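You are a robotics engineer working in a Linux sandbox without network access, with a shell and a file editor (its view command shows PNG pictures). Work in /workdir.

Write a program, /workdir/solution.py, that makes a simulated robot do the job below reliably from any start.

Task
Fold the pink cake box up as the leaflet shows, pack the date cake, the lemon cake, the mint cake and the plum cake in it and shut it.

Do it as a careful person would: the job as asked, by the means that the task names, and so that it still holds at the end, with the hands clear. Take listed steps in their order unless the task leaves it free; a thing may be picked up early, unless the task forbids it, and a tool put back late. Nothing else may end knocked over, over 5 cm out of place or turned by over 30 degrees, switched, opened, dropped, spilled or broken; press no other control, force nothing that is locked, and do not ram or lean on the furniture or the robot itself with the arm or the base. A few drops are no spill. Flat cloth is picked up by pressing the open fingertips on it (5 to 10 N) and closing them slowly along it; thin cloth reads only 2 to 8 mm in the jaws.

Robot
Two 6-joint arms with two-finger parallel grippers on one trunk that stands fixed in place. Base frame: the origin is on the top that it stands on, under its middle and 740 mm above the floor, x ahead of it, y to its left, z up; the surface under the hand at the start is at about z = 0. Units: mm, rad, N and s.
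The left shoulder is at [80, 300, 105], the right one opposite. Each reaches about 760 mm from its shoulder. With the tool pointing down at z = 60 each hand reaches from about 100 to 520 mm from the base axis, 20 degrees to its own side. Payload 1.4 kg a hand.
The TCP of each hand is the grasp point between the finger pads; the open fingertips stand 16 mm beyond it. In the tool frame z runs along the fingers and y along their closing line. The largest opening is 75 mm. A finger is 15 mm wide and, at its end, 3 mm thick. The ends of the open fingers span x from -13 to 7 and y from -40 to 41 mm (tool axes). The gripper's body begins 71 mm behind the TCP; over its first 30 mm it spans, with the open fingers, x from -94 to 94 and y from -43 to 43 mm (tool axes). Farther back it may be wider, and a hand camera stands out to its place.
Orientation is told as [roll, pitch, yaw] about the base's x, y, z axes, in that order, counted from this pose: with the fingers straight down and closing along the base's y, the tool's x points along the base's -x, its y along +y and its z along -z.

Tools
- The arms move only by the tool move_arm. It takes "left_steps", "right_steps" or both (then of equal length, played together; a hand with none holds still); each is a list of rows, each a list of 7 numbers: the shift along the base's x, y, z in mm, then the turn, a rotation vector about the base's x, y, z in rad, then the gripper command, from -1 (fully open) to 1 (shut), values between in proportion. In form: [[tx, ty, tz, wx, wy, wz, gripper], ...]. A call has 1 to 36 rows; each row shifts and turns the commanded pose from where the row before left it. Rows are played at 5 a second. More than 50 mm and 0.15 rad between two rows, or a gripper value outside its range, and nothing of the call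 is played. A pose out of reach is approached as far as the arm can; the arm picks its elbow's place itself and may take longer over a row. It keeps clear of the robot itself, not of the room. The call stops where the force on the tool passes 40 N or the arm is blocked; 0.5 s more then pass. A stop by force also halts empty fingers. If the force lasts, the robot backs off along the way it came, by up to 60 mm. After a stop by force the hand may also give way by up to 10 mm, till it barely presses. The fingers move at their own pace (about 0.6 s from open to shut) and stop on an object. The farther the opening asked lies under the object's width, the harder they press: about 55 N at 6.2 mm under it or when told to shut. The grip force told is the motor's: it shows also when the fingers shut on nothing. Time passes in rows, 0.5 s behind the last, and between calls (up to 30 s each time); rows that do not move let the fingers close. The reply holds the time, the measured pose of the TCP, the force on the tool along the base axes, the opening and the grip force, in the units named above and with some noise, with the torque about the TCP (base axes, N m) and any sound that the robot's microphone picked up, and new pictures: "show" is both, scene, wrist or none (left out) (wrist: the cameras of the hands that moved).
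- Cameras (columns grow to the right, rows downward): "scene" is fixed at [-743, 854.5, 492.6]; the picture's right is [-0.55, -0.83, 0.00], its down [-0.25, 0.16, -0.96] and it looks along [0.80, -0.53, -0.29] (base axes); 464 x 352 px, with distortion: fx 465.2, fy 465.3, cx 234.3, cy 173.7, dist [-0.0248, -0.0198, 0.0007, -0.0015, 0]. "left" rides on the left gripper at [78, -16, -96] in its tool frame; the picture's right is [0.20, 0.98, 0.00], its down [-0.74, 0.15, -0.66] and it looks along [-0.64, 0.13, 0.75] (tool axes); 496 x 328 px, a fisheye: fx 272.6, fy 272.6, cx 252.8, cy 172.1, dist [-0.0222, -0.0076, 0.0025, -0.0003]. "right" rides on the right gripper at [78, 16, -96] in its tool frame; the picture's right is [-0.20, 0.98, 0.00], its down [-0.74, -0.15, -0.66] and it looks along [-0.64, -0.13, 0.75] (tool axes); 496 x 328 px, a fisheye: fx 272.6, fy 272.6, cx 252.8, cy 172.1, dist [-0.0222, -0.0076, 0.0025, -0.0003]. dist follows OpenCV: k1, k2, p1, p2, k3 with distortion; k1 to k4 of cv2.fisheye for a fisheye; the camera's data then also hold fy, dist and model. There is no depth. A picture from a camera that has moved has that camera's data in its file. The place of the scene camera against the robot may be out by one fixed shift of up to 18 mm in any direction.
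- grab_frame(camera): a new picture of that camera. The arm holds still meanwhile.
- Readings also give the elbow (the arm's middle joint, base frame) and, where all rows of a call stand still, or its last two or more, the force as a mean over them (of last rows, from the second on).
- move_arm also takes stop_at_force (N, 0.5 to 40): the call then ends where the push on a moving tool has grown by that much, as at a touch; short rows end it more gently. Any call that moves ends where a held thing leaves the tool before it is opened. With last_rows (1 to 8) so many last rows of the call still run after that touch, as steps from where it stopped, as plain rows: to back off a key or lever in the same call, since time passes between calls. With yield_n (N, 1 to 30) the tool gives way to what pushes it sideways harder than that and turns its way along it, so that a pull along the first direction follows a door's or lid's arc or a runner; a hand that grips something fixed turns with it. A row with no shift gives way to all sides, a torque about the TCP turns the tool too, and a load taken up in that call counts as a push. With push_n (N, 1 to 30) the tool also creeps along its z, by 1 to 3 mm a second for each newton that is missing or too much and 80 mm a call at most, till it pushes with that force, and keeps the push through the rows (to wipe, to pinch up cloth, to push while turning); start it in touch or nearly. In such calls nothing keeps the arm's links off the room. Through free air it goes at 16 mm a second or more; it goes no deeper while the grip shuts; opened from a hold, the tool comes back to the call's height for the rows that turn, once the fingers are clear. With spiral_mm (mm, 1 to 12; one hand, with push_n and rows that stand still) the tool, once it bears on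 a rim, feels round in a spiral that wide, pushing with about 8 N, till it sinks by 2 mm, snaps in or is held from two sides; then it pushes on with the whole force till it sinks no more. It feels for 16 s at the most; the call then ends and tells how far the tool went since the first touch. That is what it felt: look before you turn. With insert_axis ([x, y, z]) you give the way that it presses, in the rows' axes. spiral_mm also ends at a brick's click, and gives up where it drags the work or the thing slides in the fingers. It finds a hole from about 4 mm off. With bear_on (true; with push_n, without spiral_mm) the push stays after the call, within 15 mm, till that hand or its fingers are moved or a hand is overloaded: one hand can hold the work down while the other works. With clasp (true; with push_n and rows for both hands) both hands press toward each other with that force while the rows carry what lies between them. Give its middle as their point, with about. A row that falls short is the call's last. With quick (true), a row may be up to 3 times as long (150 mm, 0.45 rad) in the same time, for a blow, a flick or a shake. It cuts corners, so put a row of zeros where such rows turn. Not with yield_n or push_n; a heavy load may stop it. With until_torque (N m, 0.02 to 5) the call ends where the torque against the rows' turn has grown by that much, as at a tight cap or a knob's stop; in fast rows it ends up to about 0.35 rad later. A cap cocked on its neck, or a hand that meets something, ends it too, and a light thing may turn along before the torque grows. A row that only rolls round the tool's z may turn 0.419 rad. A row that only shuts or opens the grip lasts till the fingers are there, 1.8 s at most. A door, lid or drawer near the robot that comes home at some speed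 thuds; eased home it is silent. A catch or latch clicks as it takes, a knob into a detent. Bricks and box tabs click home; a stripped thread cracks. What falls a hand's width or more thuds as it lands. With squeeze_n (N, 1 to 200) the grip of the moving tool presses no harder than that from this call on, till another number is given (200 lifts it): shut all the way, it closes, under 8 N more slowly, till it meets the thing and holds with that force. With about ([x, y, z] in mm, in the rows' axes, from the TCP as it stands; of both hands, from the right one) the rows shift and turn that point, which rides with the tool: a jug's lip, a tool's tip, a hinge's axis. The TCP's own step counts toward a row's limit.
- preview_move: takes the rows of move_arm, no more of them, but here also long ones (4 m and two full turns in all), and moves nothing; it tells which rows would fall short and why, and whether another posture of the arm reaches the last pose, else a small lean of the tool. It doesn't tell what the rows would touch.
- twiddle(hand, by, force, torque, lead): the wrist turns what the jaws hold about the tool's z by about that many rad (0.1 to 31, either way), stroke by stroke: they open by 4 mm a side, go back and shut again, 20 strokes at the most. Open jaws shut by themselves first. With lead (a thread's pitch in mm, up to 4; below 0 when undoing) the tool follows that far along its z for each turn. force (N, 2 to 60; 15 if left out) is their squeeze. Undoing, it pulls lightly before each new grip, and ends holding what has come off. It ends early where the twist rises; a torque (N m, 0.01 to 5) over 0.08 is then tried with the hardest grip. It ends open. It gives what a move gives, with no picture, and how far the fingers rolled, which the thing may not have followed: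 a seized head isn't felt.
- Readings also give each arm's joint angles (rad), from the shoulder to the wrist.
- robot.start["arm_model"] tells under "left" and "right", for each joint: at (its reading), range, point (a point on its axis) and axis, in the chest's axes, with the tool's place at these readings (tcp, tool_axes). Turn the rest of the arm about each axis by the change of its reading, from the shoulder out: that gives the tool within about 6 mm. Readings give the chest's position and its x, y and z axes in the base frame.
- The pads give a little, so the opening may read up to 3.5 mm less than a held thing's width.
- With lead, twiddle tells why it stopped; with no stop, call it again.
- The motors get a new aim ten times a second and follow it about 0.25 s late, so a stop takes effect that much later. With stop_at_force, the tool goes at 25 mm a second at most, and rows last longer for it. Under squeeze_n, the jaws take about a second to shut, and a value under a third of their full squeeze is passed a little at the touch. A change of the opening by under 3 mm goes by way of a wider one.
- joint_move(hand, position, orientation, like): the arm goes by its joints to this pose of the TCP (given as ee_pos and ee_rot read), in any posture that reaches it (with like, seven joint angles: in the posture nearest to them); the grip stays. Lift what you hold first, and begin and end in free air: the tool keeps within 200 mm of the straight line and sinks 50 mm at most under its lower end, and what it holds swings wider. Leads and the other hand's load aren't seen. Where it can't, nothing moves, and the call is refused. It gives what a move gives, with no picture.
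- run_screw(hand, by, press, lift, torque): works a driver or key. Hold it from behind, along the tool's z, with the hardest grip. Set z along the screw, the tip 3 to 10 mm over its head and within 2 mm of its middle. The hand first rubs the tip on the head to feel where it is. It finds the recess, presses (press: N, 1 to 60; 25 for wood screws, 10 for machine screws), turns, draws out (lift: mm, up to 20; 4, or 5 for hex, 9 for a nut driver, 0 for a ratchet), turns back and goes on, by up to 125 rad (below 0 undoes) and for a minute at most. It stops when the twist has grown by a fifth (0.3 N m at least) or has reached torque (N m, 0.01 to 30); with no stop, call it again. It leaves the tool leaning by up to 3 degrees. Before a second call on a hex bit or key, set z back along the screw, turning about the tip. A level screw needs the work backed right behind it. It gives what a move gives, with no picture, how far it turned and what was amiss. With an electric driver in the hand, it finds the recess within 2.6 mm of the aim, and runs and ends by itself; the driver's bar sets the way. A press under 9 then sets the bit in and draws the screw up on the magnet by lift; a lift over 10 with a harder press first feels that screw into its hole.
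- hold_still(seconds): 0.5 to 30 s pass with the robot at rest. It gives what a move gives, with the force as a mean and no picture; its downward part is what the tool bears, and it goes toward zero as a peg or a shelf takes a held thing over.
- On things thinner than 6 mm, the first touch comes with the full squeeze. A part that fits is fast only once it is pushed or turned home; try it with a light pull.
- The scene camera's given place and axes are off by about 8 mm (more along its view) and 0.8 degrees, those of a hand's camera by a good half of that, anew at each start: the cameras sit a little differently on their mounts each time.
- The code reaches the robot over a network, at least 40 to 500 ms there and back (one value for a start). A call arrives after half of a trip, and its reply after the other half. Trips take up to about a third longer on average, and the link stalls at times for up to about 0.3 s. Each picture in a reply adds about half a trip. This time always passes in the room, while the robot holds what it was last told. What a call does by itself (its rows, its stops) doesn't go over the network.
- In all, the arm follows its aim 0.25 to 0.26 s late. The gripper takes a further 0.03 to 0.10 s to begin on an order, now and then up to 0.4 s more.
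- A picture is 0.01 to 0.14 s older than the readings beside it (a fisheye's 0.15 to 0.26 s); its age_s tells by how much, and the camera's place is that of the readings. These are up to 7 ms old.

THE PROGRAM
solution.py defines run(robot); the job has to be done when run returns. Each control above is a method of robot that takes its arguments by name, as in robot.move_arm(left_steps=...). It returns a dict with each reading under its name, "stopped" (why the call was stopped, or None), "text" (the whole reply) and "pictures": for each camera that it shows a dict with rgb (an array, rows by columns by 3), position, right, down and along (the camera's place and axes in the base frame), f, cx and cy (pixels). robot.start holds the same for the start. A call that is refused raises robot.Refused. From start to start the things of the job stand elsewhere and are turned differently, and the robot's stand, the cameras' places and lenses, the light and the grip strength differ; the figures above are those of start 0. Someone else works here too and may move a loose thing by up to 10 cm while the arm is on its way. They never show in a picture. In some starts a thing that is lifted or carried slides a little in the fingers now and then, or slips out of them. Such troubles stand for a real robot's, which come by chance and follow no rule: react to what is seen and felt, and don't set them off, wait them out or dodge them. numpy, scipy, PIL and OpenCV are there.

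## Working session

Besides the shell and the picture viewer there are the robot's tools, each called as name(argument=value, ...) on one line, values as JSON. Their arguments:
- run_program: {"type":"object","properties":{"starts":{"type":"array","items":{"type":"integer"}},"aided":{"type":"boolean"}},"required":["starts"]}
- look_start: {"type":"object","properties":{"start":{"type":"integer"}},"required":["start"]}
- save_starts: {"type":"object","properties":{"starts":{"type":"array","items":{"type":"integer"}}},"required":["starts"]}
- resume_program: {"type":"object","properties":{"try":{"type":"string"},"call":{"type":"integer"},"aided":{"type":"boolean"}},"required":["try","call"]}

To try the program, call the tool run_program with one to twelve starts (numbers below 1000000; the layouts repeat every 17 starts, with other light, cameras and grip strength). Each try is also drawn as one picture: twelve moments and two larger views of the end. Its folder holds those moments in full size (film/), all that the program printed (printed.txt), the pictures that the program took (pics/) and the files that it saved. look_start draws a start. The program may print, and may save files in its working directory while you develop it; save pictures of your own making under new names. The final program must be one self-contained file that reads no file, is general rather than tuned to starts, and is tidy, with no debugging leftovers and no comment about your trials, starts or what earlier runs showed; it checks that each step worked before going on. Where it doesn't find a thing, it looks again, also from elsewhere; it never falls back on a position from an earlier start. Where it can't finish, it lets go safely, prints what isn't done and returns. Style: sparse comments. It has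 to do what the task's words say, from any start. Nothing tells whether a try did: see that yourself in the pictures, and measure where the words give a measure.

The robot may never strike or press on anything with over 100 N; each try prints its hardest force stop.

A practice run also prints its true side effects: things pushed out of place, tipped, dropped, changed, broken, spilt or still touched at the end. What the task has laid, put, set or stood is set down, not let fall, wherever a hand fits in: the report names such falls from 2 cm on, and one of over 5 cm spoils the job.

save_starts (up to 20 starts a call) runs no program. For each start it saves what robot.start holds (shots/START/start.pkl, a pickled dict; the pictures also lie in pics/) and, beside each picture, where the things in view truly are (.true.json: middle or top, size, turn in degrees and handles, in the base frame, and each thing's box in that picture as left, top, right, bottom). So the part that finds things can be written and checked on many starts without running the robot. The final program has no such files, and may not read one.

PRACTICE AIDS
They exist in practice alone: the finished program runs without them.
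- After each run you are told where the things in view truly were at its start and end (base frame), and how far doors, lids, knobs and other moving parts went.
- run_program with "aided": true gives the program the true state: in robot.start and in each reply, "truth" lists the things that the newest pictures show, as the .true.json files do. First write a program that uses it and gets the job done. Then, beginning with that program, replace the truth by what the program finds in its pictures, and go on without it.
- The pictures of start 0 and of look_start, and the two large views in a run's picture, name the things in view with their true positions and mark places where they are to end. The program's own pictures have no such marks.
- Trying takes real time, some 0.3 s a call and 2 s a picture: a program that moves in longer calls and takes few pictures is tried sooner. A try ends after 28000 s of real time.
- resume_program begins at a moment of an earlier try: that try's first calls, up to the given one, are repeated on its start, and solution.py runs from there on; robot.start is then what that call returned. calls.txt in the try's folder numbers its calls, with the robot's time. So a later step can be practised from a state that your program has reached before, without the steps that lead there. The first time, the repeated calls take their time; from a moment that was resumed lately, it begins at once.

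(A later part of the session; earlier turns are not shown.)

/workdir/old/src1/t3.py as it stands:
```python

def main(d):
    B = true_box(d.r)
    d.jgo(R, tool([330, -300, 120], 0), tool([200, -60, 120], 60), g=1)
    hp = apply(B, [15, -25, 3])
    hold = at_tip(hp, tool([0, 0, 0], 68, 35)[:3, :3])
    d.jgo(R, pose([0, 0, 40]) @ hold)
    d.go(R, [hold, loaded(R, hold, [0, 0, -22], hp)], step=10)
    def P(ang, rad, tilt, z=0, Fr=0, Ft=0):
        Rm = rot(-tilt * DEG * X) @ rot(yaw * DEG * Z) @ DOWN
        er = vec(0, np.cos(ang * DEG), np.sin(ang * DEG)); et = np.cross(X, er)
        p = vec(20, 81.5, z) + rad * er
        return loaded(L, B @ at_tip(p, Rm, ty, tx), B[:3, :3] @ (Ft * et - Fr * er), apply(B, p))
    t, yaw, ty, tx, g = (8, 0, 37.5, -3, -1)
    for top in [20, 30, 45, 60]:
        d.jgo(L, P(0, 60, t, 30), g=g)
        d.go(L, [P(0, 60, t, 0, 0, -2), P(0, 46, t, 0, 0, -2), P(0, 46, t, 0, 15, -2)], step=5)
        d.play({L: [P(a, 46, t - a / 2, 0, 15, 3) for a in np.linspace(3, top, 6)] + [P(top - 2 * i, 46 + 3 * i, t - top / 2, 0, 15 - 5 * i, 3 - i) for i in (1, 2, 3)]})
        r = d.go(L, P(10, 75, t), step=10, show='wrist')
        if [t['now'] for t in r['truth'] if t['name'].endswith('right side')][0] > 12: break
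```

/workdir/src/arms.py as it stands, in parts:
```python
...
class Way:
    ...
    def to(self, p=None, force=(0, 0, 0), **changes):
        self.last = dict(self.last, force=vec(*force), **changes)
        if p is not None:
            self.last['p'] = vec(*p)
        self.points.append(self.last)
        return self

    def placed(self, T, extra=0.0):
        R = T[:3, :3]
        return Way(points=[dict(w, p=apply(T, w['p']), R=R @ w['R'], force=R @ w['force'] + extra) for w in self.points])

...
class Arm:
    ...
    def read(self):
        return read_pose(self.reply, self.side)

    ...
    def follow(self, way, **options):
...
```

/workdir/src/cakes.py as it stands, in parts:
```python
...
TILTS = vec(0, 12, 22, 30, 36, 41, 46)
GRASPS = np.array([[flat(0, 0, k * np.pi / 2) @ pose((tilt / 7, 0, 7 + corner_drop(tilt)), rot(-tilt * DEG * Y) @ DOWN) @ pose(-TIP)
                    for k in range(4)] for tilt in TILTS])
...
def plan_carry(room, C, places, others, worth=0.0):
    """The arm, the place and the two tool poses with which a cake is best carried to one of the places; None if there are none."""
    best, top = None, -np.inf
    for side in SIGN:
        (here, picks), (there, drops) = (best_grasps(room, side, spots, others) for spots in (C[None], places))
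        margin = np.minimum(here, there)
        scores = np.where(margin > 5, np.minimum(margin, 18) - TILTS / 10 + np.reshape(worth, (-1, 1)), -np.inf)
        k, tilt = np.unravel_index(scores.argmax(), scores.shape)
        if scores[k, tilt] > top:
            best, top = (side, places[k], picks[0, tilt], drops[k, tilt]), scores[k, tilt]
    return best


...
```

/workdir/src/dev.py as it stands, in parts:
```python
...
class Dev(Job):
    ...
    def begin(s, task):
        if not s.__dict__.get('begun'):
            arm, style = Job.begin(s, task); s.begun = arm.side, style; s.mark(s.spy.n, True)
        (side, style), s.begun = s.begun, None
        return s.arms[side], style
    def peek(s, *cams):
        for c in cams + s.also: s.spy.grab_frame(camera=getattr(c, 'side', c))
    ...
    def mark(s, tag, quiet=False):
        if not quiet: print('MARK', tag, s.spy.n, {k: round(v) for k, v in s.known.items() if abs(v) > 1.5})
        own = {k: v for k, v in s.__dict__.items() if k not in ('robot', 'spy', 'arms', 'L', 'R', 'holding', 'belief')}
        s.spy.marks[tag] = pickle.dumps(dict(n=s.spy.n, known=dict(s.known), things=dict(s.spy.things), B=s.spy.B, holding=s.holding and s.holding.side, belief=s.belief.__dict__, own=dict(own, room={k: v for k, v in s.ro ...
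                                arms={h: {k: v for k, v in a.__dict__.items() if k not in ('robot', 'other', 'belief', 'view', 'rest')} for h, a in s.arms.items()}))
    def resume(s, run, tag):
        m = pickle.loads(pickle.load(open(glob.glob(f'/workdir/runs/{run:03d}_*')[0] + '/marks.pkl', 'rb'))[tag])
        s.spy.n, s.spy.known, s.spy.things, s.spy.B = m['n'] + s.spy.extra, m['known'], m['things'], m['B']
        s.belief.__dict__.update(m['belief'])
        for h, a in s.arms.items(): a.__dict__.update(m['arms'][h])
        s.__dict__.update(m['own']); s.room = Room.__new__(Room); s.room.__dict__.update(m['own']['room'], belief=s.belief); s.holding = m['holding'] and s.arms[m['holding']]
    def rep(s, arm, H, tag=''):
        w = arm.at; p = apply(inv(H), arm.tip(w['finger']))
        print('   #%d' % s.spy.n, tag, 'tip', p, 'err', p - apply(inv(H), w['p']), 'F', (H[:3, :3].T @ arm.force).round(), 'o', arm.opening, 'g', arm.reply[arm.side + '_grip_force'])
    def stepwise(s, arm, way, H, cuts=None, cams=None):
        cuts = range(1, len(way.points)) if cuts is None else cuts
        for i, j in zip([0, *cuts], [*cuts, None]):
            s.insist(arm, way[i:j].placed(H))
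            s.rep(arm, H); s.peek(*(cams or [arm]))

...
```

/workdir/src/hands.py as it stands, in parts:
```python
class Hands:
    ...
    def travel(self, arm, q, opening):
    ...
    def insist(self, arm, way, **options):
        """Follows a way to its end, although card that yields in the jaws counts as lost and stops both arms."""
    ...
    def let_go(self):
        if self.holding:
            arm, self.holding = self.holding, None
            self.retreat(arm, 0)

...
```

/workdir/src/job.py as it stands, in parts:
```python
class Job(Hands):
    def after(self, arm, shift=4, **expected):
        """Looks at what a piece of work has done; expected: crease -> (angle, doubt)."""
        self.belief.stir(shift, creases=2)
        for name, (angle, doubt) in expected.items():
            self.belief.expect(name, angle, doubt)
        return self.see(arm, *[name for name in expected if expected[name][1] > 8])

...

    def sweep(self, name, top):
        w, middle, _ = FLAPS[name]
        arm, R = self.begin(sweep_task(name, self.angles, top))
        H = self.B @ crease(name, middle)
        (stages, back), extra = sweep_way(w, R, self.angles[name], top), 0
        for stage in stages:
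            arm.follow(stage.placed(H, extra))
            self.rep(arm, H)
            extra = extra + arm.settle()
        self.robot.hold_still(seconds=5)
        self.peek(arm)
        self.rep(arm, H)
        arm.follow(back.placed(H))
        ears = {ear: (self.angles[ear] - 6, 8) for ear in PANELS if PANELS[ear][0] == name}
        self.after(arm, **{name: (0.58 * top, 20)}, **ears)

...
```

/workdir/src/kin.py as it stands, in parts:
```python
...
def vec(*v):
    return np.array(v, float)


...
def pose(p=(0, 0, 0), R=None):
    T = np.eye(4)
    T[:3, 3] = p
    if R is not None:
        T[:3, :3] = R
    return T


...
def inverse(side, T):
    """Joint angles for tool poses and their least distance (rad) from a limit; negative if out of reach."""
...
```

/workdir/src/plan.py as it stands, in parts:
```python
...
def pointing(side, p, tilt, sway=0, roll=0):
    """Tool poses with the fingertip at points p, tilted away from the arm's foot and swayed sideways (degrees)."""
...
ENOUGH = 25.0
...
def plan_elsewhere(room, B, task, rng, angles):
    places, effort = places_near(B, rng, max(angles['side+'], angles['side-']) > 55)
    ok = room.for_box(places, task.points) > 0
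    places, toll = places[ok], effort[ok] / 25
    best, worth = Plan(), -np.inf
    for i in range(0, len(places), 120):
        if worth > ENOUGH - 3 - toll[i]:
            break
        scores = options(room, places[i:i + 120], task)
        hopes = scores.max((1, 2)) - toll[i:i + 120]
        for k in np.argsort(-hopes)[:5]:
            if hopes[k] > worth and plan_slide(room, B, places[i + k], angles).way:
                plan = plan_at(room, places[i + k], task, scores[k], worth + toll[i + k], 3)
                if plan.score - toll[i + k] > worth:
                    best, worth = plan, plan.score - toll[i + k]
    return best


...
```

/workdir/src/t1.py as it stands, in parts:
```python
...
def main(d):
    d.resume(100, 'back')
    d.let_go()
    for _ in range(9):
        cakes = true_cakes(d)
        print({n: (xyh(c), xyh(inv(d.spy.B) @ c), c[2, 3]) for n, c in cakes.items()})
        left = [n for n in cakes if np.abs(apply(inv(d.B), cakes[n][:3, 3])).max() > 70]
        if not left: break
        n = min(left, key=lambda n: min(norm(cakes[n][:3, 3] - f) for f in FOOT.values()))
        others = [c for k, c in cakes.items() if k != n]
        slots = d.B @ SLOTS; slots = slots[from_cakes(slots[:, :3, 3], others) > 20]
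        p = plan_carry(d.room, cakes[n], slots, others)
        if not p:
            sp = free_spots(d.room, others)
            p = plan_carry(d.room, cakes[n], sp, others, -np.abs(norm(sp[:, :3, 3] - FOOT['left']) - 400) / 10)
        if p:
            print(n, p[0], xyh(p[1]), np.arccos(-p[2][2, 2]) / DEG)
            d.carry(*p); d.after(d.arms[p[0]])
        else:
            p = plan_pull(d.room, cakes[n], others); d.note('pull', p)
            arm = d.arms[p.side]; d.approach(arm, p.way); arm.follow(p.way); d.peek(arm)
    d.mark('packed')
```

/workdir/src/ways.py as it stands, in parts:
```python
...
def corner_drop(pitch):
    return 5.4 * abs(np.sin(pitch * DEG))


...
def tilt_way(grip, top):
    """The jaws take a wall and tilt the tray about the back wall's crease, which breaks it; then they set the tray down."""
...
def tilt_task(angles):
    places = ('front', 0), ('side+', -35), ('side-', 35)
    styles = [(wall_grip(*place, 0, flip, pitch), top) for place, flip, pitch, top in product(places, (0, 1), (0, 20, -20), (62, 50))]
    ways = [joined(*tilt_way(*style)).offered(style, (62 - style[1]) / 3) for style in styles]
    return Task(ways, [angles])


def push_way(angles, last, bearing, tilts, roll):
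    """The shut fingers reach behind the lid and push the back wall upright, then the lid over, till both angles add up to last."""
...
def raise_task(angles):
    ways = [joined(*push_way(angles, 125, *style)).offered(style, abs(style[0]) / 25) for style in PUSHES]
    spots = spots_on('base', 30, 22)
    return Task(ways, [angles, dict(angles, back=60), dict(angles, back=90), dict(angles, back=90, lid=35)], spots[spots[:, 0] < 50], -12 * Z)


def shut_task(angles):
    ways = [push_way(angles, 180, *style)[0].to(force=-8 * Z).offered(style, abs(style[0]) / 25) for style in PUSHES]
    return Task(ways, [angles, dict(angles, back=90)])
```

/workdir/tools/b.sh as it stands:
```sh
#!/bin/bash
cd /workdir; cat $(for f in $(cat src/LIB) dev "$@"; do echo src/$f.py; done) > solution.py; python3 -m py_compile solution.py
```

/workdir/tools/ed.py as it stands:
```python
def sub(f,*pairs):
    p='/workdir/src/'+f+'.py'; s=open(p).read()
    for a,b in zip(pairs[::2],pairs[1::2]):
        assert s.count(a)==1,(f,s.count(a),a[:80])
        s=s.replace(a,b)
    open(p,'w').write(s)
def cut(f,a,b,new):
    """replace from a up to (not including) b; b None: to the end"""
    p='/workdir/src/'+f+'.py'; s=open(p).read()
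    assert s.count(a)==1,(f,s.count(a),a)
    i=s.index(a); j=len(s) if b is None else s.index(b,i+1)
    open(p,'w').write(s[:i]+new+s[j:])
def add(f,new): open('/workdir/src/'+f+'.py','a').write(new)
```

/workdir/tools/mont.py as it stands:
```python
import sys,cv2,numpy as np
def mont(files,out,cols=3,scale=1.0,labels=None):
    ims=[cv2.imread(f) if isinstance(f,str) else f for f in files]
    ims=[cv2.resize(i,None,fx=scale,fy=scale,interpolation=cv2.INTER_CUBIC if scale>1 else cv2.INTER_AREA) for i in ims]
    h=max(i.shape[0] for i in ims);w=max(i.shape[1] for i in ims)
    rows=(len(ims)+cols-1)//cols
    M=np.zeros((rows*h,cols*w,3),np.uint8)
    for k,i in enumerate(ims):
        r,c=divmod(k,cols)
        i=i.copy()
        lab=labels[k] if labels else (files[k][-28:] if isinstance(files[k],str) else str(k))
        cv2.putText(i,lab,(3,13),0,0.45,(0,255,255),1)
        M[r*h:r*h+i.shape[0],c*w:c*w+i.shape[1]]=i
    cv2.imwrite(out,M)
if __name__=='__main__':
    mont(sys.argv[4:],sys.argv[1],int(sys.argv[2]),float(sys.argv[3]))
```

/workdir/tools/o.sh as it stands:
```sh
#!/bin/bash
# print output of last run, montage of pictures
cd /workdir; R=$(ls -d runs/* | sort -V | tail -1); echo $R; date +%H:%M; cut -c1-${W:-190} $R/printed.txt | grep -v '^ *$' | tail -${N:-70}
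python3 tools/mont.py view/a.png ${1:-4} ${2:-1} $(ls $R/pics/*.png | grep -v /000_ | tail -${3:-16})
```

```bash
cd /workdir && N=60 W=220 tools/o.sh 4 0.6 20
```

```text
runs/102_start1
04:32
{'date': ('(674,112,104)', '(116,-285,54)', np.float64(9.0)), 'lemon': ('(659,201,100)', '(175,-216,50)', np.float64(9.0)), 'mint': ('(570,185,104)', '(105,-158,54)', np.float64(9.0)), 'plum': ('(585,97,92)', '(48,-226,4
mint left (374,249,50) 36.0
   #325 truth back:45
   #328  tip [571.  178.9  79.6] err [-0.3 -1.1 -1.6] F [ 4. -0.  2.] o 51.6 g 16.2
   #333 see l 0.73 h0.2 (381,206,50) d(-3,1,-0.3)
{'date': ('(674,112,104)', '(116,-285,54)', np.float64(9.0)), 'lemon': ('(659,201,100)', '(175,-216,50)', np.float64(9.0)), 'mint': ('(372,250,140)', '(28,35,90)', np.float64(3.0)), 'plum': ('(585,97,92)', '(48,-226,42)'
plum left (328,198,50) 36.0
   #338  tip [589.8  95.5  80.8] err [-0.3 -1.7 -0.4] F [ 5. -2.  2.] o 51.5 g 16.8
   #342 truth box (381,205,50), bear+:86
   #343 see l 0.71 h0.2 (381,205,50) d(-3,2,0.1)
{'date': ('(674,112,104)', '(117,-284,54)', np.float64(9.0)), 'lemon': ('(659,201,100)', '(176,-216,50)', np.float64(9.0)), 'mint': ('(372,250,140)', '(29,36,90)', np.float64(3.0)), 'plum': ('(325,201,50)', '(-39,40,-0)'
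lemon left (474,85,50) 41.0
   #345 truth tea chest lid:104
   #348  tip [665.6 202.   82. ] err [ 0.8 -0.   0.5] F [ 4. -1.  1.] o 0.0 g 0.0
   #353 see l 0.80 h0.4 (381,205,50) d(-4,2,0.8)
{'date': ('(674,112,104)', '(117,-284,54)', np.float64(9.0)), 'lemon': ('(579,146,127)', '(82,-190,77)', np.float64(9.0)), 'mint': ('(372,250,140)', '(29,36,90)', np.float64(3.0)), 'plum': ('(325,201,50)', '(-39,40,-0)',
lemon left (423,206,51) 29.99999999999999
   #358  tip [581.8 142.9  76.8] err [ 0.2  0.3 -3.9] F [2. 0. 1.] o 51.6 g 16.1
   #363 see l 0.77 h0.3 (381,205,50) d(-1,-1,0.4)
{'date': ('(674,112,104)', '(117,-284,54)', np.float64(9.0)), 'lemon': ('(420,212,-129)', '(30,-25,-179)', np.float64(3.0)), 'mint': ('(370,252,139)', '(29,39,89)', np.float64(3.0)), 'plum': ('(325,201,50)', '(-39,40,-0)
pull (674,112,104) left 40 40 13 
{'date': ('(615,111,98)', '(78,-240,48)', np.float64(24.0)), 'lemon': ('(420,212,-129)', '(30,-25,-179)', np.float64(3.0)), 'mint': ('(370,252,139)', '(29,39,89)', np.float64(3.0)), 'plum': ('(325,201,50)', '(-39,40,-0)'
date left (477,85,50) 41.0
   #371  tip [618.5 111.4  91.6] err [-2.3 -0.4 -4.9] F [ 2. -1.  2.] o 51.6 g 17.5
   #376 see l 0.72 h0.6 (381,205,50) d(-4,1,0.5)
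{'date': ('(477,87,50)', '(-29,-149,-0)', np.float64(15.0)), 'lemon': ('(420,212,-129)', '(30,-25,-179)', np.float64(3.0)), 'mint': ('(370,252,139)', '(29,39,89)', np.float64(3.0)), 'plum': ('(325,201,50)', '(-39,40,-0)'
date left (380,153,51) 11.999999999999986
   #381  tip [478.1  86.8  82.3] err [-0.2  0.9 -2.8] F [ 6. -2.  2.] o 51.5 g 17.6
   #386 see l 0.82 h0.2 (381,205,50) d(-4,2,-0.0)
{'date': ('(378,155,51)', '(-40,-30,1)', np.float64(18.0)), 'lemon': ('(420,212,-129)', '(30,-25,-179)', np.float64(3.0)), 'mint': ('(370,252,139)', '(29,39,89)', np.float64(3.0)), 'plum': ('(325,201,50)', '(-39,40,-0)',
MARK packed 386 {'fear+': 90, 'front': 89, 'top': 87, 'inner': 92, 'side+': 89, 'fear-': 90, 'bear+': 86, 'side-': 89, 'back': 44, 'bear-': 88, 'lid': 17, 'wing+': 68, 'wing-': 78, 'tuck': 89, 'tea chest lid': 104}
```

View /workdir/view/a.png

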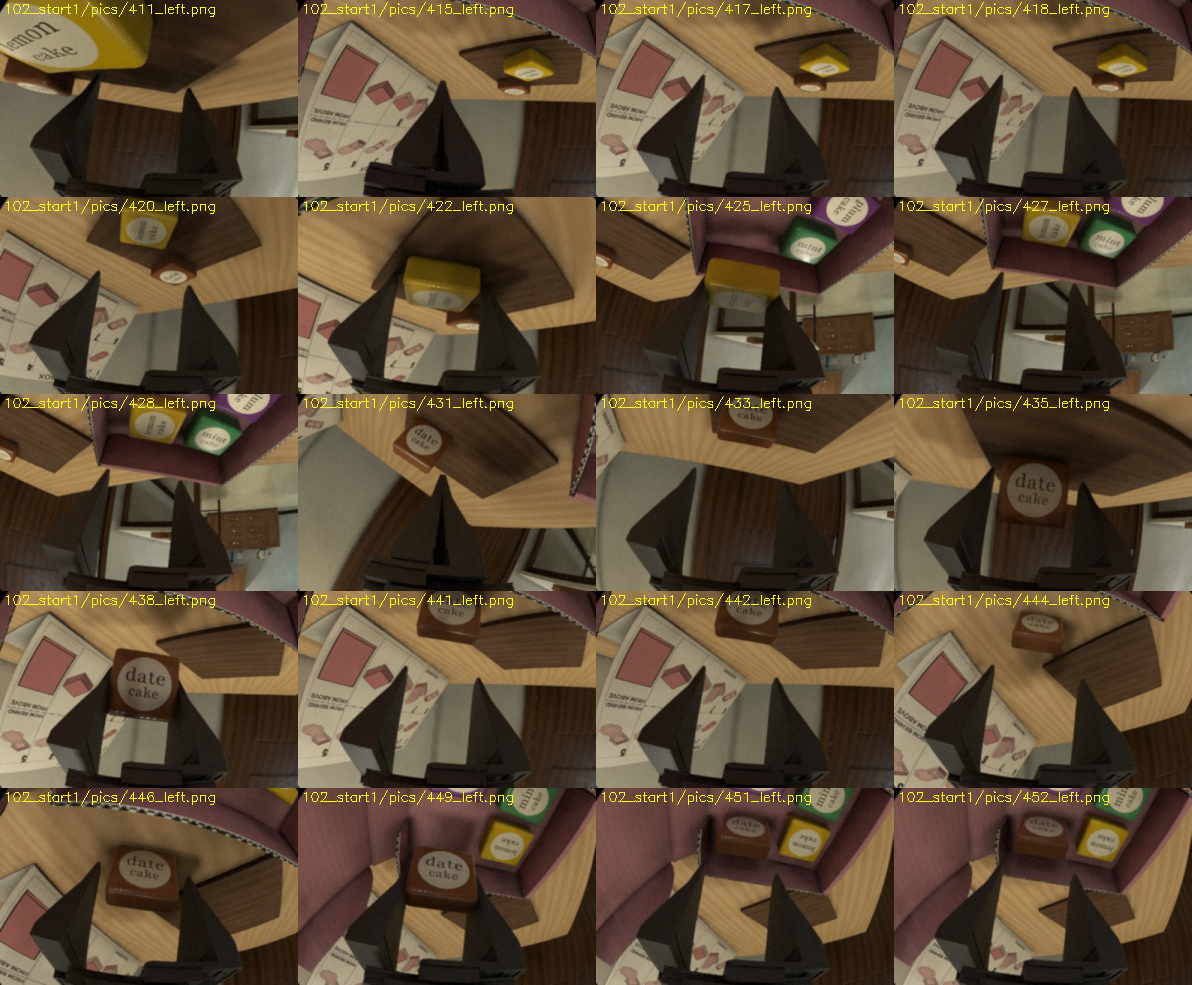

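```bash
cd /workdir && python3 - <<'EOF'
exec(open('/workdir/tools/ed.py').read())
sub('cakes',"41, 46)","41, 46, 50)","pose((tilt / 7, 0, 7 + corner_drop(tilt))","pose((np.interp(tilt, (0, 36, 50), (0, 5, 0)), 0, np.interp(tilt, (0, 36, 50), (7, 10, 13)))","margin > 5,","margin > 2,")
EOF
cat >> src/t1.py <<'EOF'
    arm, style = d.begin(shut_task(d.angles))
    B = d.B
    o = arm.other
    T = pointing(o.side, vec(350, -20, 110), 35, 0, 0)
    d.travel(o, inverse(o.side, T)[0], 75)
    there, back = push_way(d.angles, 180, *style)
    n = len(there.points)
    d.stepwise(arm, there.to(force=-4 * Z), B, [2, 6, n - 6, n - 5, n - 4, n - 3, n - 2, n - 1, n], [o])
    d.mark('down')
    d.peek(arm)
EOF
sed -i "s/print({n: (xyh(c), xyh(inv(d.spy.B) @ c), c\[2, 3\]) for n, c in cakes.items()})/print(*[n + xyh(inv(d.spy.B) @ c) for n, c in cakes.items()])/" src/t1.py; tools/b.sh t1
```

```text
(no output)
```

resume_program(try="100_start1", call=322, aided=true)

```text
start 1: the program ran to its end; ended at 1117 s after 86 calls; force stops 0; side effects: cake box lid is still touched; picture: runs/103_start1/film.png
truly, at the start (base frame, mm): pink cake box middle [316.0, 192.0, 2.0], turned 103.0 degrees; date cake middle [674.0, 112.0, 20.0], turned 104.0 degrees; pink cake box inside top [314.0, 192.0, 3.0], turned 103.0 degrees; lemon cake middle [659.0, 201.0, 20.0], turned 100.0 degrees; mint cake middle [570.0, 185.0, 20.0], turned 104.0 degrees; plum cake middle [585.0, 97.0, 20.0], turned 92.0 degrees; pink cake box right front ear middle [402.0, 320.0, 2.0], turned to -0.0 degrees (shut 90.0, open 0.0); pink cake box front wall middle [424.0, 217.0, 2.0], turned to -0.0 degrees (shut 90.0, open 0.0); pink cake box wall top middle [451.0,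 223.0, 2.0], turned to -0.0 degrees (shut 90.0, open 0.0); pink cake box inner wall middle [477.0, 230.0, 2.0], turned to 0.0 degrees (shut 90.0, open 0.0); pink cake box right side middle [292.0, 295.0, 2.0], turned to 0.0 degrees (shut 90.0, open 0.0); pink cake box left front ear middle [449.0, 115.0, 2.0], turned to -0.0 degrees (shut 90.0, open 0.0); pink cake box right back ear middle [185.0, 270.0, 2.0], turned to 0.0 degrees (shut 90.0, open 0.0); pink cake box left side middle [340.0, 89.0, 2.0], turned to 0.0 degrees (shut 90.0, open 0.0); cake box leaflet middle [601.0, -169.0, 133.0], turned 166.0 degrees; pink cake box back wall middle [208.0, 167.0, 2.0], turned to -0.0 degrees (shut 90.0, open 0.0)
truly, at the end (base frame, mm): pink cake box middle [414.0, 231.0, 1.0], turned 133.0 degrees; date cake middle [401.0, 184.0, 14.0], turned 42.0 degrees; lemon cake middle [459.0, 235.0, 14.0], turned -140.0 degrees; pink cake box lid middle [391.0, 211.0, 109.0], turned to 42.0 degrees (shut 90.0, open 0.0); pink cake box right lid wing middle [344.0, 283.0, 100.0], turned to 64.0 degrees (shut 90.0, open 0.0); pink cake box lid flap middle [443.0, 258.0, 156.0], turned to 89.2 degrees (shut 90.0, open 0.0); pink cake box left lid wing middle [458.0, 161.0, 99.0], turned to 75.0 degrees (shut 90.0, open 0.0); pink cake box right back ear middle [318.0, 218.0, 26.0], turned to 98.4 degrees (shut 90.0, open 0.0); pink cake box back wall middle [350.0, 173.0, 26.0], turned to 90.9 degrees (shut 90.0, open 0.0); pink cake box right side middle [358.0, 292.0, 26.0], turned to 89.0 degrees (shut 90.0, open 0.0); pink cake box wall top middle [475.0, 288.0, 50.0], turned to 86.8 degrees (shut 90.0, open 0.0); pink cake box left side middle [469.0, 171.0, 26.0],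 turned to 88.7 degrees (shut 90.0, open 0.0); cake board middle [622.0, 149.0, 5.0], turned 100.0 degrees; cake box leaflet middle [602.0, -168.0, 133.0], turned 166.0 degrees; tea chest lid middle [275.0, -46.0, -282.0], turned to 104.0 degrees (shut 0.0, open 104.0)
truly, parts that move: pink cake box right front ear turns from 90 (shut) to 0 (open) degrees: -0 at the start, -0 to -0 on the way, -0 at the end; pink cake box front wall turns from 90 (shut) to 0 (open) degrees: -0 at the start, -0 to 89.4 on the way, 89.4 at the end; pink cake box wall top turns from 90 (shut) to 0 (open) degrees: -0 at the start, -0 to 86.8 on the way, 86.8 at the end; pink cake box inner wall turns from 90 (shut) to 0 (open) degrees: 0 at the start, 0 to 92.3 on the way, 92.3 at the end; pink cake box right side turns from 90 (shut) to 0 (open) degrees: 0 at the start, 0 to 89 on the way, 89 at the end; pink cake box left front ear turns from 90 (shut) to 0 (open) degrees: -0 at the start, -0 to 89.6 on the way, 89.6 at the end; pink cake box right back ear turns from 90 (shut) to 0 (open) degrees: 0 at the start, 0 to 98.4 on the way, 98.4 at the end; pink cake box left side turns from 90 (shut) to 0 (open) degrees: 0 at the start, 0 to 89.1 on the way, 88.7 at the end
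```

```bash
cd /workdir && N=32 W=220 tools/o.sh 4 0.6 12
```

```text
runs/103_start1
04:37
date left (477,85,51) 50.0
   #368  tip [672.2 112.5  80.4] err [-1.8  0.5 -3.6] F [ 6. -2.  2.] o 51.5 g 17.7
   #373 see l 0.79 h0.7 (379,204,51) d(-2,3,0.3)
date(-29,-152,0) lemon(31,-25,-179) mint(30,38,89) plum(-39,40,0)
date left (379,154,51) 11.999999999999986
   #378  tip [481.1  85.4  67.1] err [ 0.8  0.5 -2.9] F [ 6. -3.  2.] o 51.6 g 17.6
   #383 see l 0.81 h0.2 (379,204,51) d(-3,2,-0.2)
date(-40,-26,0) lemon(31,-25,-179) mint(30,38,89) plum(-38,41,0)
MARK packed 383 {'fear+': 90, 'front': 89, 'top': 87, 'inner': 92, 'side+': 89, 'fear-': 90, 'bear+': 86, 'side-': 89, 'back': 43, 'bear-': 88, 'lid': 16, 'wing+': 68, 'wing-': 78, 'tuck': 89, 'tea chest lid': 104}
plan (375,203,51) left -55 (40, 15) 0 23 
   #386 see l 0.69 h0.4 (379,204,51) d(-3,1,-0.4)
   #388  tip [-215.6   35.9  127.6] err [-0.  -0.9 -2.2] F [ 1.  0. -1.] o 0.0 g 0.1
   #389 truth lid:19, back:45
   #390  tip [-72.2  35.4 179.3] err [ 1.4 -1.5 -2.2] F [ 1. -2.  2.] o 0.0 g 0.0
   #391 truth box (376,209,48), lid:25, bear-:88, bear+:88, back:76
   #392  tip [-21.   36.2 164.7] err [ 2.2 -0.7 -2.4] F [ 2. -1.  1.] o 0.0 g 0.1
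   #393 truth box (376,210,48), lid:29, bear+:90, back:90, bear-:90
   #394  tip [ -3.6  35.7 154. ] err [-0.1 -1.1  0.1] F [ 1.  0. -1.] o 0.0 g 0.1
   #395 truth lid:38
   #396  tip [  9.1  33.1 148. ] err [-4.6 -3.7 10.4] F [ 3. -2. -7.] o 0.0 g 0.0
   #397 truth box (380,213,48), lid:42
   #398  tip [  9.5  32.9 146.2] err [-18.1  -4.   27.8] F [  7.  -4. -17.] o 0.0 g 0.0
   #399 truth box (381,213,48), wing+:66, bear+:92
   #400  tip [ 29.5  19.1 130.8] err [ -8.2 -17.8  33.1] F [  5.  -2. -16.] o 0.0 g 0.2
   #401 truth box (413,231,42), wing+:65
   #402  tip [ 27.3  18.4 126.2] err [-16.7 -18.4  50.6] F [  7.  -4. -24.] o 0.0 g 0.0
   #403 truth box (413,231,43)
   #404  tip [ 18.9  16.9 117.6] err [-27.6 -19.9  64.7] F [  9.  -7. -34.] o 0.0 g 0.1
   #405 truth bear+:95, bear-:94
   #406  tip [ 14.5  14.7 113.2] err [-32.  -22.1  60.3] F [  9.  -5. -33.] o 0.0 g 0.1
   #407 truth box (414,231,43), bear+:98, bear-:97
MARK down 407 {'fear+': 90, 'front': 89, 'top': 87, 'inner': 92, 'side+': 89, 'fear-': 90, 'bear+': 98, 'side-': 89, 'back': 91, 'bear-': 97, 'lid': 42, 'wing+': 64, 'wing-': 75, 'tuck': 89, 'tea chest lid': 104}
```

View /workdir/view/a.png

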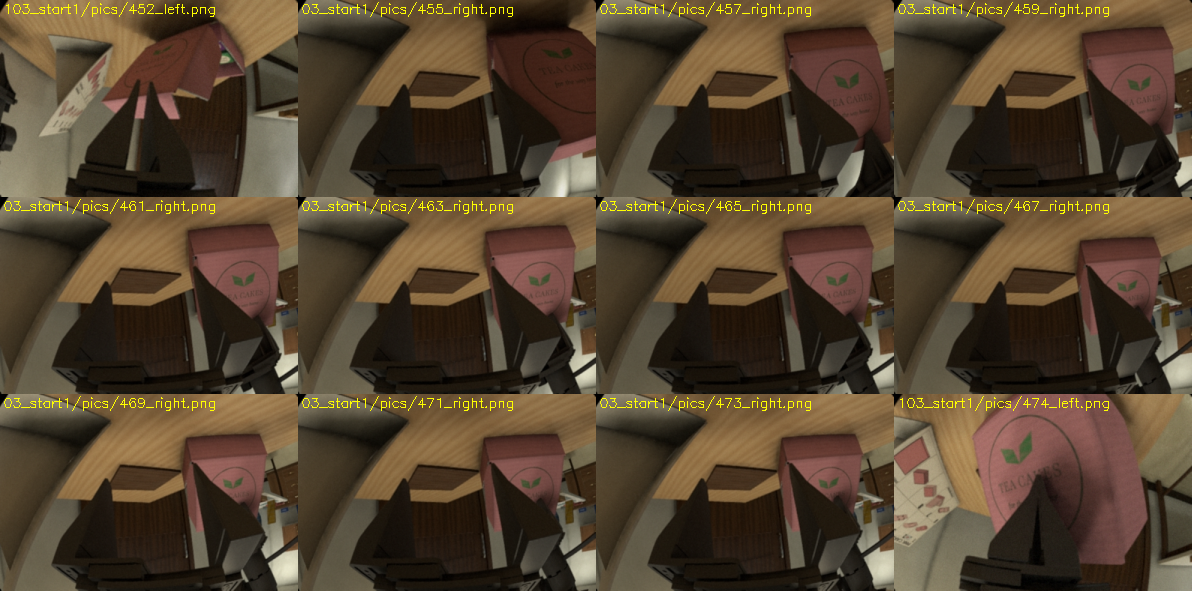

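```bash
cd /workdir && python3 - <<'EOF'
exec(open('/workdir/tools/ed.py').read())
sub('job',"def sweep(self, name, top):","def sweep(self, name, top, holds=(5,)):","""        self.robot.hold_still(seconds=5)
        self.peek(arm)
        self.rep(arm, H)
""","""        for seconds in holds:
            self.robot.hold_still(seconds=seconds)
            self.peek(arm)
""","""            self.rep(arm, H)
            extra""","""            extra""")
sub('t1',"""    d.resume(100, 'back')
    d.let_go()
""","""    d.resume(98, 'tuck')
    d.sweep('tuck', 165, (15,))
    d.sweep('wing+', 150, (5,))
    d.sweep('wing-', 145, (30, 30))
    d.mark('flaps')
    arm, style = d.begin(tilt_task(d.angles))
    there, back = tilt_way(*style)
    B = d.B
    d.insist(arm, there.placed(B), squeeze_n=200)
    d.robot.hold_still(seconds=5)
    d.insist(arm, back.placed(B))
    d.after(arm, 10, back=(25, 12), lid=(0, 5))
    arm, style = d.begin(raise_task(d.angles))
    there, back = push_way(d.angles, 120, *style)
    B = d.B
    arm.follow(there.placed(B))
    d.robot.hold_still(seconds=8)
    arm.follow(back.placed(B))
    d.after(arm, 10, back=(45, 12), lid=(12, 12))
    d.mark('back')
    d.let_go()
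""")
cut('t1',"    arm, style = d.begin(shut_task",None,"")
sub('plan',"if worth > ENOUGH - 3 - toll[i]:","if worth > ENOUGH - 3 - toll[i] - i / 40:")
EOF
tools/b.sh t1
```

```text
(no output)
```

resume_program(try="098_start1", call=293, aided=true)

```text
start 1: the program ran to its end; ended at 1225 s after 132 calls; force stops 0; side effects: none; picture: runs/104_start1/film.png
truly, at the start (base frame, mm): pink cake box middle [316.0, 192.0, 2.0], turned 103.0 degrees; date cake middle [674.0, 112.0, 20.0], turned 104.0 degrees; pink cake box inside top [314.0, 192.0, 3.0], turned 103.0 degrees; lemon cake middle [659.0, 201.0, 20.0], turned 100.0 degrees; mint cake middle [570.0, 185.0, 20.0], turned 104.0 degrees; plum cake middle [585.0, 97.0, 20.0], turned 92.0 degrees; pink cake box right front ear middle [402.0, 320.0, 2.0], turned to -0.0 degrees (shut 90.0, open 0.0); pink cake box front wall middle [424.0, 217.0, 2.0], turned to -0.0 degrees (shut 90.0, open 0.0); pink cake box wall top middle [451.0, 223.0, 2.0], turned to -0.0 degrees (shut 90.0, open 0.0); pink cake box inner wall middle [477.0, 230.0, 2.0], turned to 0.0 degrees (shut 90.0, open 0.0); pink cake box right side middle [292.0, 295.0, 2.0], turned to 0.0 degrees (shut 90.0, open 0.0); pink cake box left front ear middle [449.0, 115.0, 2.0], turned to -0.0 degrees (shut 90.0, open 0.0); pink cake box right back ear middle [185.0, 270.0, 2.0], turned to 0.0 degrees (shut 90.0, open 0.0); pink cake box left side middle [340.0, 89.0, 2.0], turned to 0.0 degrees (shut 90.0, open 0.0); cake box leaflet middle [601.0, -169.0, 133.0], turned 166.0 degrees; pink cake box back wall middle [208.0, 167.0, 2.0], turned to -0.0 degrees (shut 90.0, open 0.0)
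truly, at the end (base frame, mm): pink cake box middle [380.0, 192.0, 2.0], turned 142.0 degrees; date cake middle [381.0, 144.0, 14.0], turned -38.0 degrees; pink cake box inside top [379.0, 190.0, 3.0], turned 142.0 degrees; lemon cake middle [418.0, 195.0, 14.0], turned 142.0 degrees; mint cake middle [369.0, 235.0, 14.0], turned 142.0 degrees; plum cake middle [322.0, 189.0, 14.0], turned 51.0 degrees; pink cake box lid flap middle [258.0, 38.0, 176.0], turned to 101.7 degrees (shut 90.0, open 0.0); pink cake box left back ear middle [370.0, 91.0, 26.0], turned to 87.5 degrees (shut 90.0, open 0.0); pink cake box left side middle [444.0, 141.0, 26.0], turned to 89.1 degrees (shut 90.0, open 0.0); pink cake box back wall middle [315.0, 110.0, 18.0], turned to 42.2 degrees (shut 90.0, open 0.0); pink cake box lid middle [275.0, 60.0, 101.0], turned to 13.5 degrees (shut 90.0, open 0.0); pink cake box left lid wing middle [343.0, 23.0, 114.0], turned to 91.2 degrees (shut 90.0, open 0.0); pink cake box right back ear middle [283.0, 159.0, 26.0], turned to 85.3 degrees (shut 90.0, open 0.0); pink cake box wall top middle [432.0, 257.0, 50.0], turned to 87.2 degrees (shut 90.0, open 0.0); pink cake box inner wall middle [429.0, 254.0, 26.0], turned to 91.9 degrees (shut 90.0, open 0.0); pink cake box left front ear middle [473.0, 224.0, 26.0], turned to 89.6 degrees (shut 90.0, open 0.0)
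truly, parts that move: pink cake box right front ear turns from 90 (shut) to 0 (open) degrees: -0 at the start, -0 to 90 on the way, 89.6 at the end; pink cake box front wall turns from 90 (shut) to 0 (open) degrees: -0 at the start, -0 to 90.5 on the way, 89.4 at the end; pink cake box wall top turns from 90 (shut) to 0 (open) degrees: -0 at the start, -0 to 88.7 on the way, 87.2 at the end; pink cake box inner wall turns from 90 (shut) to 0 (open) degrees: 0 at the start, 0 to 92 on the way, 91.9 at the end; pink cake box right side turns from 90 (shut) to 0 (open) degrees: 0 at the start, 0 to 89.2 on the way, 89 at the end; pink cake box left front ear turns from 90 (shut) to 0 (open) degrees: -0 at the start, -0 to 89.6 on the way, 89.6 at the end; pink cake box right back ear turns from 90 (shut) to 0 (open) degrees: 0 at the start, 0 to 95 on the way, 85.3 at the end; pink cake box left side turns from 90 (shut) to 0 (open) degrees: 0 at the start, 0 to 89.1 on the way, 89.1 at the end
```

```bash
cd /workdir && N=60 W=200 tools/o.sh 4 0.6 12
```

```text
runs/104_start1
04:48
plan (376,193,50) right z[ 0.  -0.3 -1. ] x[-1.  0.  0.] 22 hold [-212.   -0.    3.] [-0.2 -0.4 -0.9]
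   #296 see r 0.77 h0.2 (379,193,50) d(-1,2,-0.0) bear+ 95(+6~4)
   #305 truth tuck:170
   #307 see r 0.74 h0.3 (379,193,50) d(-2,2,-0.0) tuck 102(-2~1) bear+ 95(+6~5) bear- 87(+5~5)
plan (377,193,50) left z[ 0.  -0.3 -1. ] x[ 1. -0.  0.] 22 hold [-205.   -27.5    3. ] [ 0.  0. -1.]
   #313 see l 0.79 h0.4 (379,193,50) d(-3,-2,0.3) bear+ 95(+6~5) bear- 87(+5~5)
   #322 truth wing+:161, tea chest lid:104
   #324 see l 0.84 h0.3 (379,193,50) d(-2,-2,0.0) bear+ 95(+6~5) wing+ 96(+0~1) bear- 87(+5~5)
plan (379,190,50) right z[ 0.  -0.3 -1. ] x[ 1. -0.  0.] 17 hold [-205.   -12.5    3. ] [ 0.3 -0.4 -0.9]
   #330 see r 0.80 h0.6 (380,193,50) d(-4,1,-0.1)
   #341 truth box (380,192,50), wing-:150
   #343 truth wing-:152
   #345 see r 0.86 h0.3 (380,192,50) d(-2,-1,-0.5) wing- 91(-2~1)
MARK flaps 345 {'fear+': 90, 'front': 89, 'top': 87, 'inner': 92, 'side+': 89, 'fear-': 90, 'bear+': 95, 'side-': 89, 'bear-': 87, 'wing+': 95, 'wing-': 91, 'tuck': 102, 'tea chest lid': 104}
plan (380,190,50) left z[ 0.  -0.3 -0.9] x[ 0.   0.9 -0.3] 62 25 
   #349 see l 0.70 h0.3 (382,191,51) d(-1,3,-1.2)
   #353 see l 0.70 h0.4 (383,194,50) d(-1,3,-0.7) back 25(+1~2)
plan (380,195,49) right 30 (70, 45) -90 10 hold [33.9 25.7  3. ] [ 0.2 -0.4 -0.9]
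   #357 see r 0.58 h4.0 (383,194,50) d(-1,3,-0.7)
   #359 see r 0.74 h0.2 (383,193,50) d(-1,-1,-0.3)
   #364 see r 0.79 h0.9 (383,193,50) d(-3,-2,-0.2) back 25(+25~2)? lid 14(-6~3)
MARK back 364 {'fear+': 90, 'front': 89, 'top': 87, 'inner': 92, 'side+': 89, 'fear-': 90, 'bear+': 94, 'side-': 89, 'back': 25, 'bear-': 87, 'lid': 14, 'wing+': 95, 'wing-': 91, 'tuck': 102, 'tea che
date(125,-275,54) lemon(184,-206,50) mint(114,-148,54) plum(56,-216,42)
mint left (377,236,50) 36.0
   #367 truth back:44
   #370  tip [569.7 180.4  77.9] err [-1.5  0.2 -3.1] F [5. 0. 2.] o 51.6 g 16.5
   #375 see l 0.74 h0.2 (383,193,50) d(-3,0,-0.5)
date(125,-275,54) lemon(184,-206,50) mint(27,36,90) plum(56,-216,42)
plum left (331,185,50) 36.0
   #380  tip [589.8  98.3  79.6] err [-0.2  1.2 -1.4] F [ 4. -2.  1.] o 51.6 g 17.5
   #384 truth box (380,192,52), bear+:85, back:42
   #385 see l 0.68 h0.2 (380,192,52) d(-5,0,-0.7) bear+ 85(+6~1)
date(118,-281,52) lemon(179,-214,48) mint(28,34,90) plum(-39,42,-1)
lemon left (494,287,51) 41.0
   #390  tip [662.5 199.4  79.9] err [ 0.3 -2.2 -2.1] F [ 6. -0.  2.] o 0.0 g 0.1
   #395 see l 0.77 h0.7 (380,192,52) d(-3,1,-0.5)
date(118,-281,52) lemon(86,-184,65) mint(28,34,90) plum(-39,42,-1)
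lemon left (423,194,52) 29.99999999999999
   #400  tip [580.6 149.9  77.9] err [-1.1  1.1 -2.6] F [ 3. -1.  1.] o 51.6 g 16.9
   #405 see l 0.78 h0.3 (380,192,52) d(-2,-2,-0.7)
date(118,-281,52) lemon(26,-28,90) mint(27,35,90) plum(-39,42,-1)
date left (478,72,51) 50.0
   #410  tip [671.7 114.2  76.2] err [-2.3  2.2 -7.8] F [ 3. -1.  2.] o 51.5 g 17.5
   #415 see l 0.76 h0.9 (380,192,52) d(-3,2,0.1)
date(-29,-146,-1) lemon(26,-28,90) mint(27,35,90) plum(-38,44,-1)
date left (381,141,52) 21.999999999999996
   #420  tip [477.6  77.3  64.4] err [-1.8  0.3 -6.4] F [ 1. -1.  2.] o 51.6 g 17.3
   #425 see l 0.63 h0.3 (380,192,52) d(-1,0,-0.4) back 42(+5~3)
date(-37,-30,-90) lemon(26,-28,90) mint(27,35,90) plum(-38,44,-1)
MARK packed 425 {'fear+': 90, 'front': 89, 'top': 87, 'inner': 92, 'side+': 89, 'fear-': 90, 'bear+': 85, 'side-': 89, 'back': 42, 'bear-': 88, 'lid': 14, 'wing+': 95, 'wing-': 91, 'tuck': 102, 'tea c
```

```bash
cd /workdir && cp src/t1.py src/t3.py && cat > src/t1.py <<'EOF'

def main(d):
    d.resume(104, 'packed')
    arm, style = d.begin(shut_task(d.angles))
    B = d.B
    o = arm.other
    T = pointing(o.side, vec(380, -10, 130), 25, 0, 0)
    d.travel(o, inverse(o.side, T)[0], 75)
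    there, back = push_way(d.angles, 180, *style)
    n = len(there.points)
    d.stepwise(arm, there.to(force=-6 * Z), B, [n - 5, n - 4, n - 3, n - 2, n - 1, n], [o])
    d.robot.hold_still(seconds=20)
    d.peek(arm)
    d.mark('down')
    p = there.last['p']
    d.stepwise(arm, there[-1:].to().to(p + 15 * Z, speed=5).to(p + 40 * Z).to(p + 90 * Z - 30 * X), B, [3, 4], [o])
    d.robot.hold_still(seconds=20)
    d.peek(arm, o)
EOF
tools/b.sh t1
```

```text
(no output)
```

resume_program(try="104_start1", call=425, aided=true)

```text
start 1: the program ran to its end; ended at 1306 s after 28 calls; force stops 0; side effects: cake box lid is still touched; picture: runs/105_start1/film.png
truly, at the start (base frame, mm): pink cake box middle [316.0, 192.0, 2.0], turned 103.0 degrees; date cake middle [674.0, 112.0, 20.0], turned 104.0 degrees; pink cake box inside top [314.0, 192.0, 3.0], turned 103.0 degrees; lemon cake middle [659.0, 201.0, 20.0], turned 100.0 degrees; mint cake middle [570.0, 185.0, 20.0], turned 104.0 degrees; plum cake middle [585.0, 97.0, 20.0], turned 92.0 degrees; pink cake box right front ear middle [402.0, 320.0, 2.0], turned to -0.0 degrees (shut 90.0, open 0.0); pink cake box front wall middle [424.0, 217.0, 2.0], turned to -0.0 degrees (shut 90.0, open 0.0); pink cake box wall top middle [451.0, 223.0, 2.0], turned to -0.0 degrees (shut 90.0, open 0.0); pink cake box inner wall middle [477.0, 230.0, 2.0], turned to 0.0 degrees (shut 90.0, open 0.0); pink cake box right side middle [292.0, 295.0, 2.0], turned to 0.0 degrees (shut 90.0, open 0.0); pink cake box left front ear middle [449.0, 115.0, 2.0], turned to -0.0 degrees (shut 90.0, open 0.0); pink cake box right back ear middle [185.0, 270.0, 2.0], turned to 0.0 degrees (shut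 90.0, open 0.0); pink cake box left side middle [340.0, 89.0, 2.0], turned to 0.0 degrees (shut 90.0, open 0.0); cake box leaflet middle [601.0, -169.0, 133.0], turned 166.0 degrees; pink cake box back wall middle [208.0, 167.0, 2.0], turned to -0.0 degrees (shut 90.0, open 0.0)
truly, at the end (base frame, mm): pink cake box middle [479.0, 152.0, 6.0], turned 97.0 degrees; date cake middle [445.0, 115.0, 17.0], turned -82.0 degrees; lemon cake middle [509.0, 126.0, 20.0], turned 98.0 degrees; pink cake box right lid wing middle [404.0, 219.0, 127.0], turned to 95.2 degrees (shut 90.0, open 0.0); pink cake box left lid wing middle [422.0, 63.0, 127.0], turned to 75.1 degrees (shut 90.0, open 0.0); pink cake box lid middle [394.0, 142.0, 127.0], turned to 29.0 degrees (shut 90.0, open 0.0); pink cake box lid flap middle [427.0, 146.0, 200.0], turned to 101.6 degrees (shut 90.0, open 0.0); pink cake box right back ear middle [389.0, 197.0, 26.0], turned to 90.0 degrees (shut 90.0, open 0.0); pink cake box left back ear middle [401.0, 87.0, 26.0], turned to 88.4 degrees (shut 90.0, open 0.0); pink cake box back wall middle [386.0, 141.0, 25.0], turned to 75.1 degrees (shut 90.0, open 0.0); pink cake box right side middle [468.0, 233.0, 30.0], turned to 89.0 degrees (shut 90.0, open 0.0); pink cake box left side middle [487.0, 70.0, 30.0], turned to 89.0 degrees (shut 90.0, open 0.0); pink cake box wall top middle [559.0, 161.0, 59.0], turned to 87.2 degrees (shut 90.0, open 0.0); pink cake box inner wall middle [557.0, 161.0, 35.0], turned to 91.9 degrees (shut 90.0, open 0.0); cake box leaflet middle [601.0, -169.0, 133.0], turned 166.0 degrees; cake board middle [653.0, 140.0, 5.0], turned 102.0 degrees
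truly, parts that move: pink cake box right front ear turns from 90 (shut) to 0 (open) degrees: -0 at the start, -0 to -0 on the way, -0 at the end; pink cake box front wall turns from 90 (shut) to 0 (open) degrees: -0 at the start, -0 to 90.5 on the way, 89.4 at the end; pink cake box wall top turns from 90 (shut) to 0 (open) degrees: -0 at the start, -0 to 88.7 on the way, 87.2 at the end; pink cake box inner wall turns from 90 (shut) to 0 (open) degrees: 0 at the start, 0 to 91.9 on the way, 91.9 at the end; pink cake box right side turns from 90 (shut) to 0 (open) degrees: 0 at the start, 0 to 89.2 on the way, 89 at the end; pink cake box left front ear turns from 90 (shut) to 0 (open) degrees: -0 at the start, -0 to 89.6 on the way, 89.6 at the end; pink cake box right back ear turns from 90 (shut) to 0 (open) degrees: 0 at the start, 0 to 95 on the way, 90 at the end; pink cake box left side turns from 90 (shut) to 0 (open) degrees: 0 at the start, 0 to 89.1 on the way, 89 at the end
```

```bash
cd /workdir && N=60 W=200 tools/o.sh 4 0.6 12
```

```text
runs/105_start1
04:59
plan (379,192,52) left -55 (40, 15) 0 23 
   #427 see l 0.72 h0.4 (380,192,52) d(-3,0,-1.3)
   #429  tip [  3.6  39.5 150. ] err [ 3.   2.6 -0.5] F [ 1.  0. -1.] o 0.0 g 21.9
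   #430 truth box (477,151,8) tilt 3, wing-:74, lid:22, bear+:88, bear-:88, back:75
   #431  tip [ 19.1  39.  134. ] err [ 2.6  2.2 -0.2] F [ 0.  1. -1.] o 0.0 g 22.0
   #432 truth box (477,151,8) tilt 3, lid:24, back:80
   #433  tip [ 32.3  36.8 115.5] err [ 3.1 -0.1 -0.2] F [-0. -1. -1.] o 0.0 g 22.0
   #434 truth box (477,151,8) tilt 3, lid:26, back:87
   #435  tip [40.5 37.8 95.4] err [ 2.1  1.  -0.4] F [ 1. -0. -1.] o 0.0 g 22.1
   #436 truth box (477,151,8) tilt 3, lid:29, back:90
   #437  tip [43.8 38.6 74.7] err [-0.4  1.8  0.1] F [ 0.  0. -1.] o 0.0 g 21.6
   #438 truth box (477,151,8) tilt 3, lid:35
   #439  tip [45.7 38.3 52.5] err [-0.8  1.4 -0.4] F [ 1. -1. -1.] o 0.0 g 21.3
   #440 truth box (477,151,8) tilt 3, lid:41
   #441  tip [46.1 38.  51.9] err [-0.4  1.1 -1. ] F [ 0. -2. -5.] o 0.0 g 22.0
   #442 truth box (477,151,8) tilt 3
   #444 truth box (478,151,7) tilt 3, wing-:75
MARK down 444 {'fear+': 90, 'front': 89, 'top': 87, 'inner': 92, 'side+': 89, 'fear-': 90, 'bear+': 90, 'side-': 89, 'back': 90, 'bear-': 90, 'lid': 42, 'wing+': 95, 'wing-': 75, 'tuck': 102, 'tea che
   #445  tip [44.7 39.7 67.2] err [-1.8  2.9 -0.6] F [ 1. -1.  1.] o 0.0 g 21.8
   #446 truth box (479,152,7) tilt 3, lid:36
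   #447  tip [44.2 38.4 93. ] err [-2.3  1.5  0.1] F [-1. -0.  2.] o 0.0 g 21.3
   #448 truth box (479,152,7) tilt 3, lid:32, back:89
   #449  tip [ 15.3  37.8 142.8] err [-1.2  1.  -0.1] F [ 1. -1.  1.] o 0.0 g 22.0
   #450 truth box (479,152,7) tilt 3, lid:29, bear-:88, back:76
   #452 truth box (479,152,7) tilt 3
   #453 truth box (479,152,7) tilt 3
```

View /workdir/view/a.png

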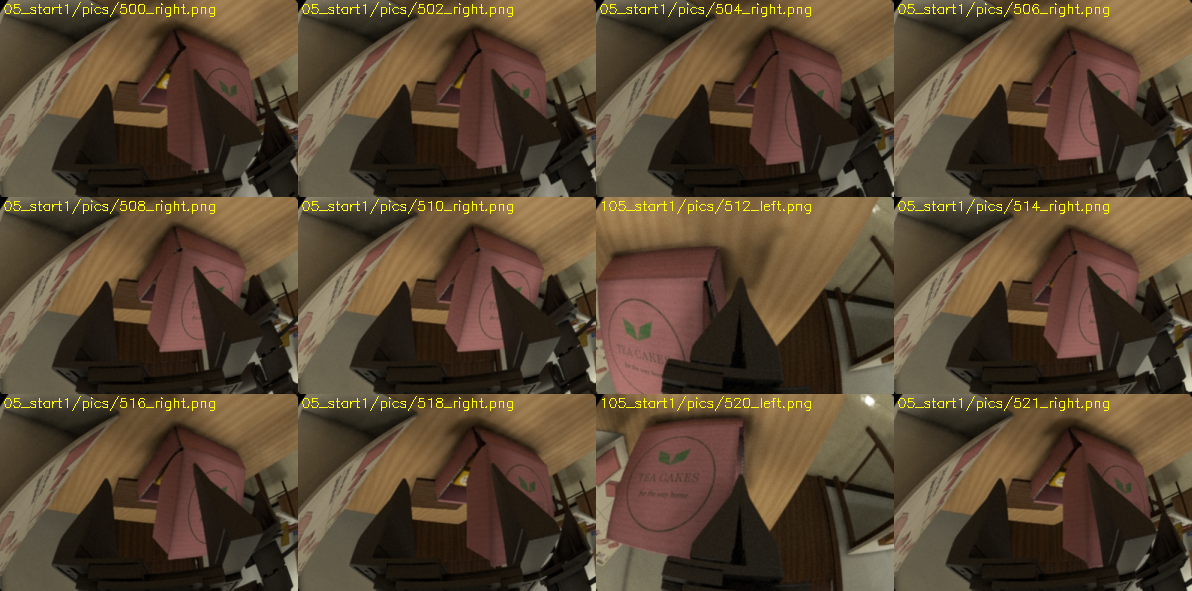

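```bash
cd /workdir && python3 - <<'EOF'
exec(open('/workdir/tools/ed.py').read())
sub('t1',"vec(380, -10, 130), 25, 0, 0)","vec(300, -110, 190), 40, 0, 0)","[n - 5, n - 4","[4, 7, n - 5, n - 4")
EOF
tools/b.sh t1
```

```text
(no output)
```

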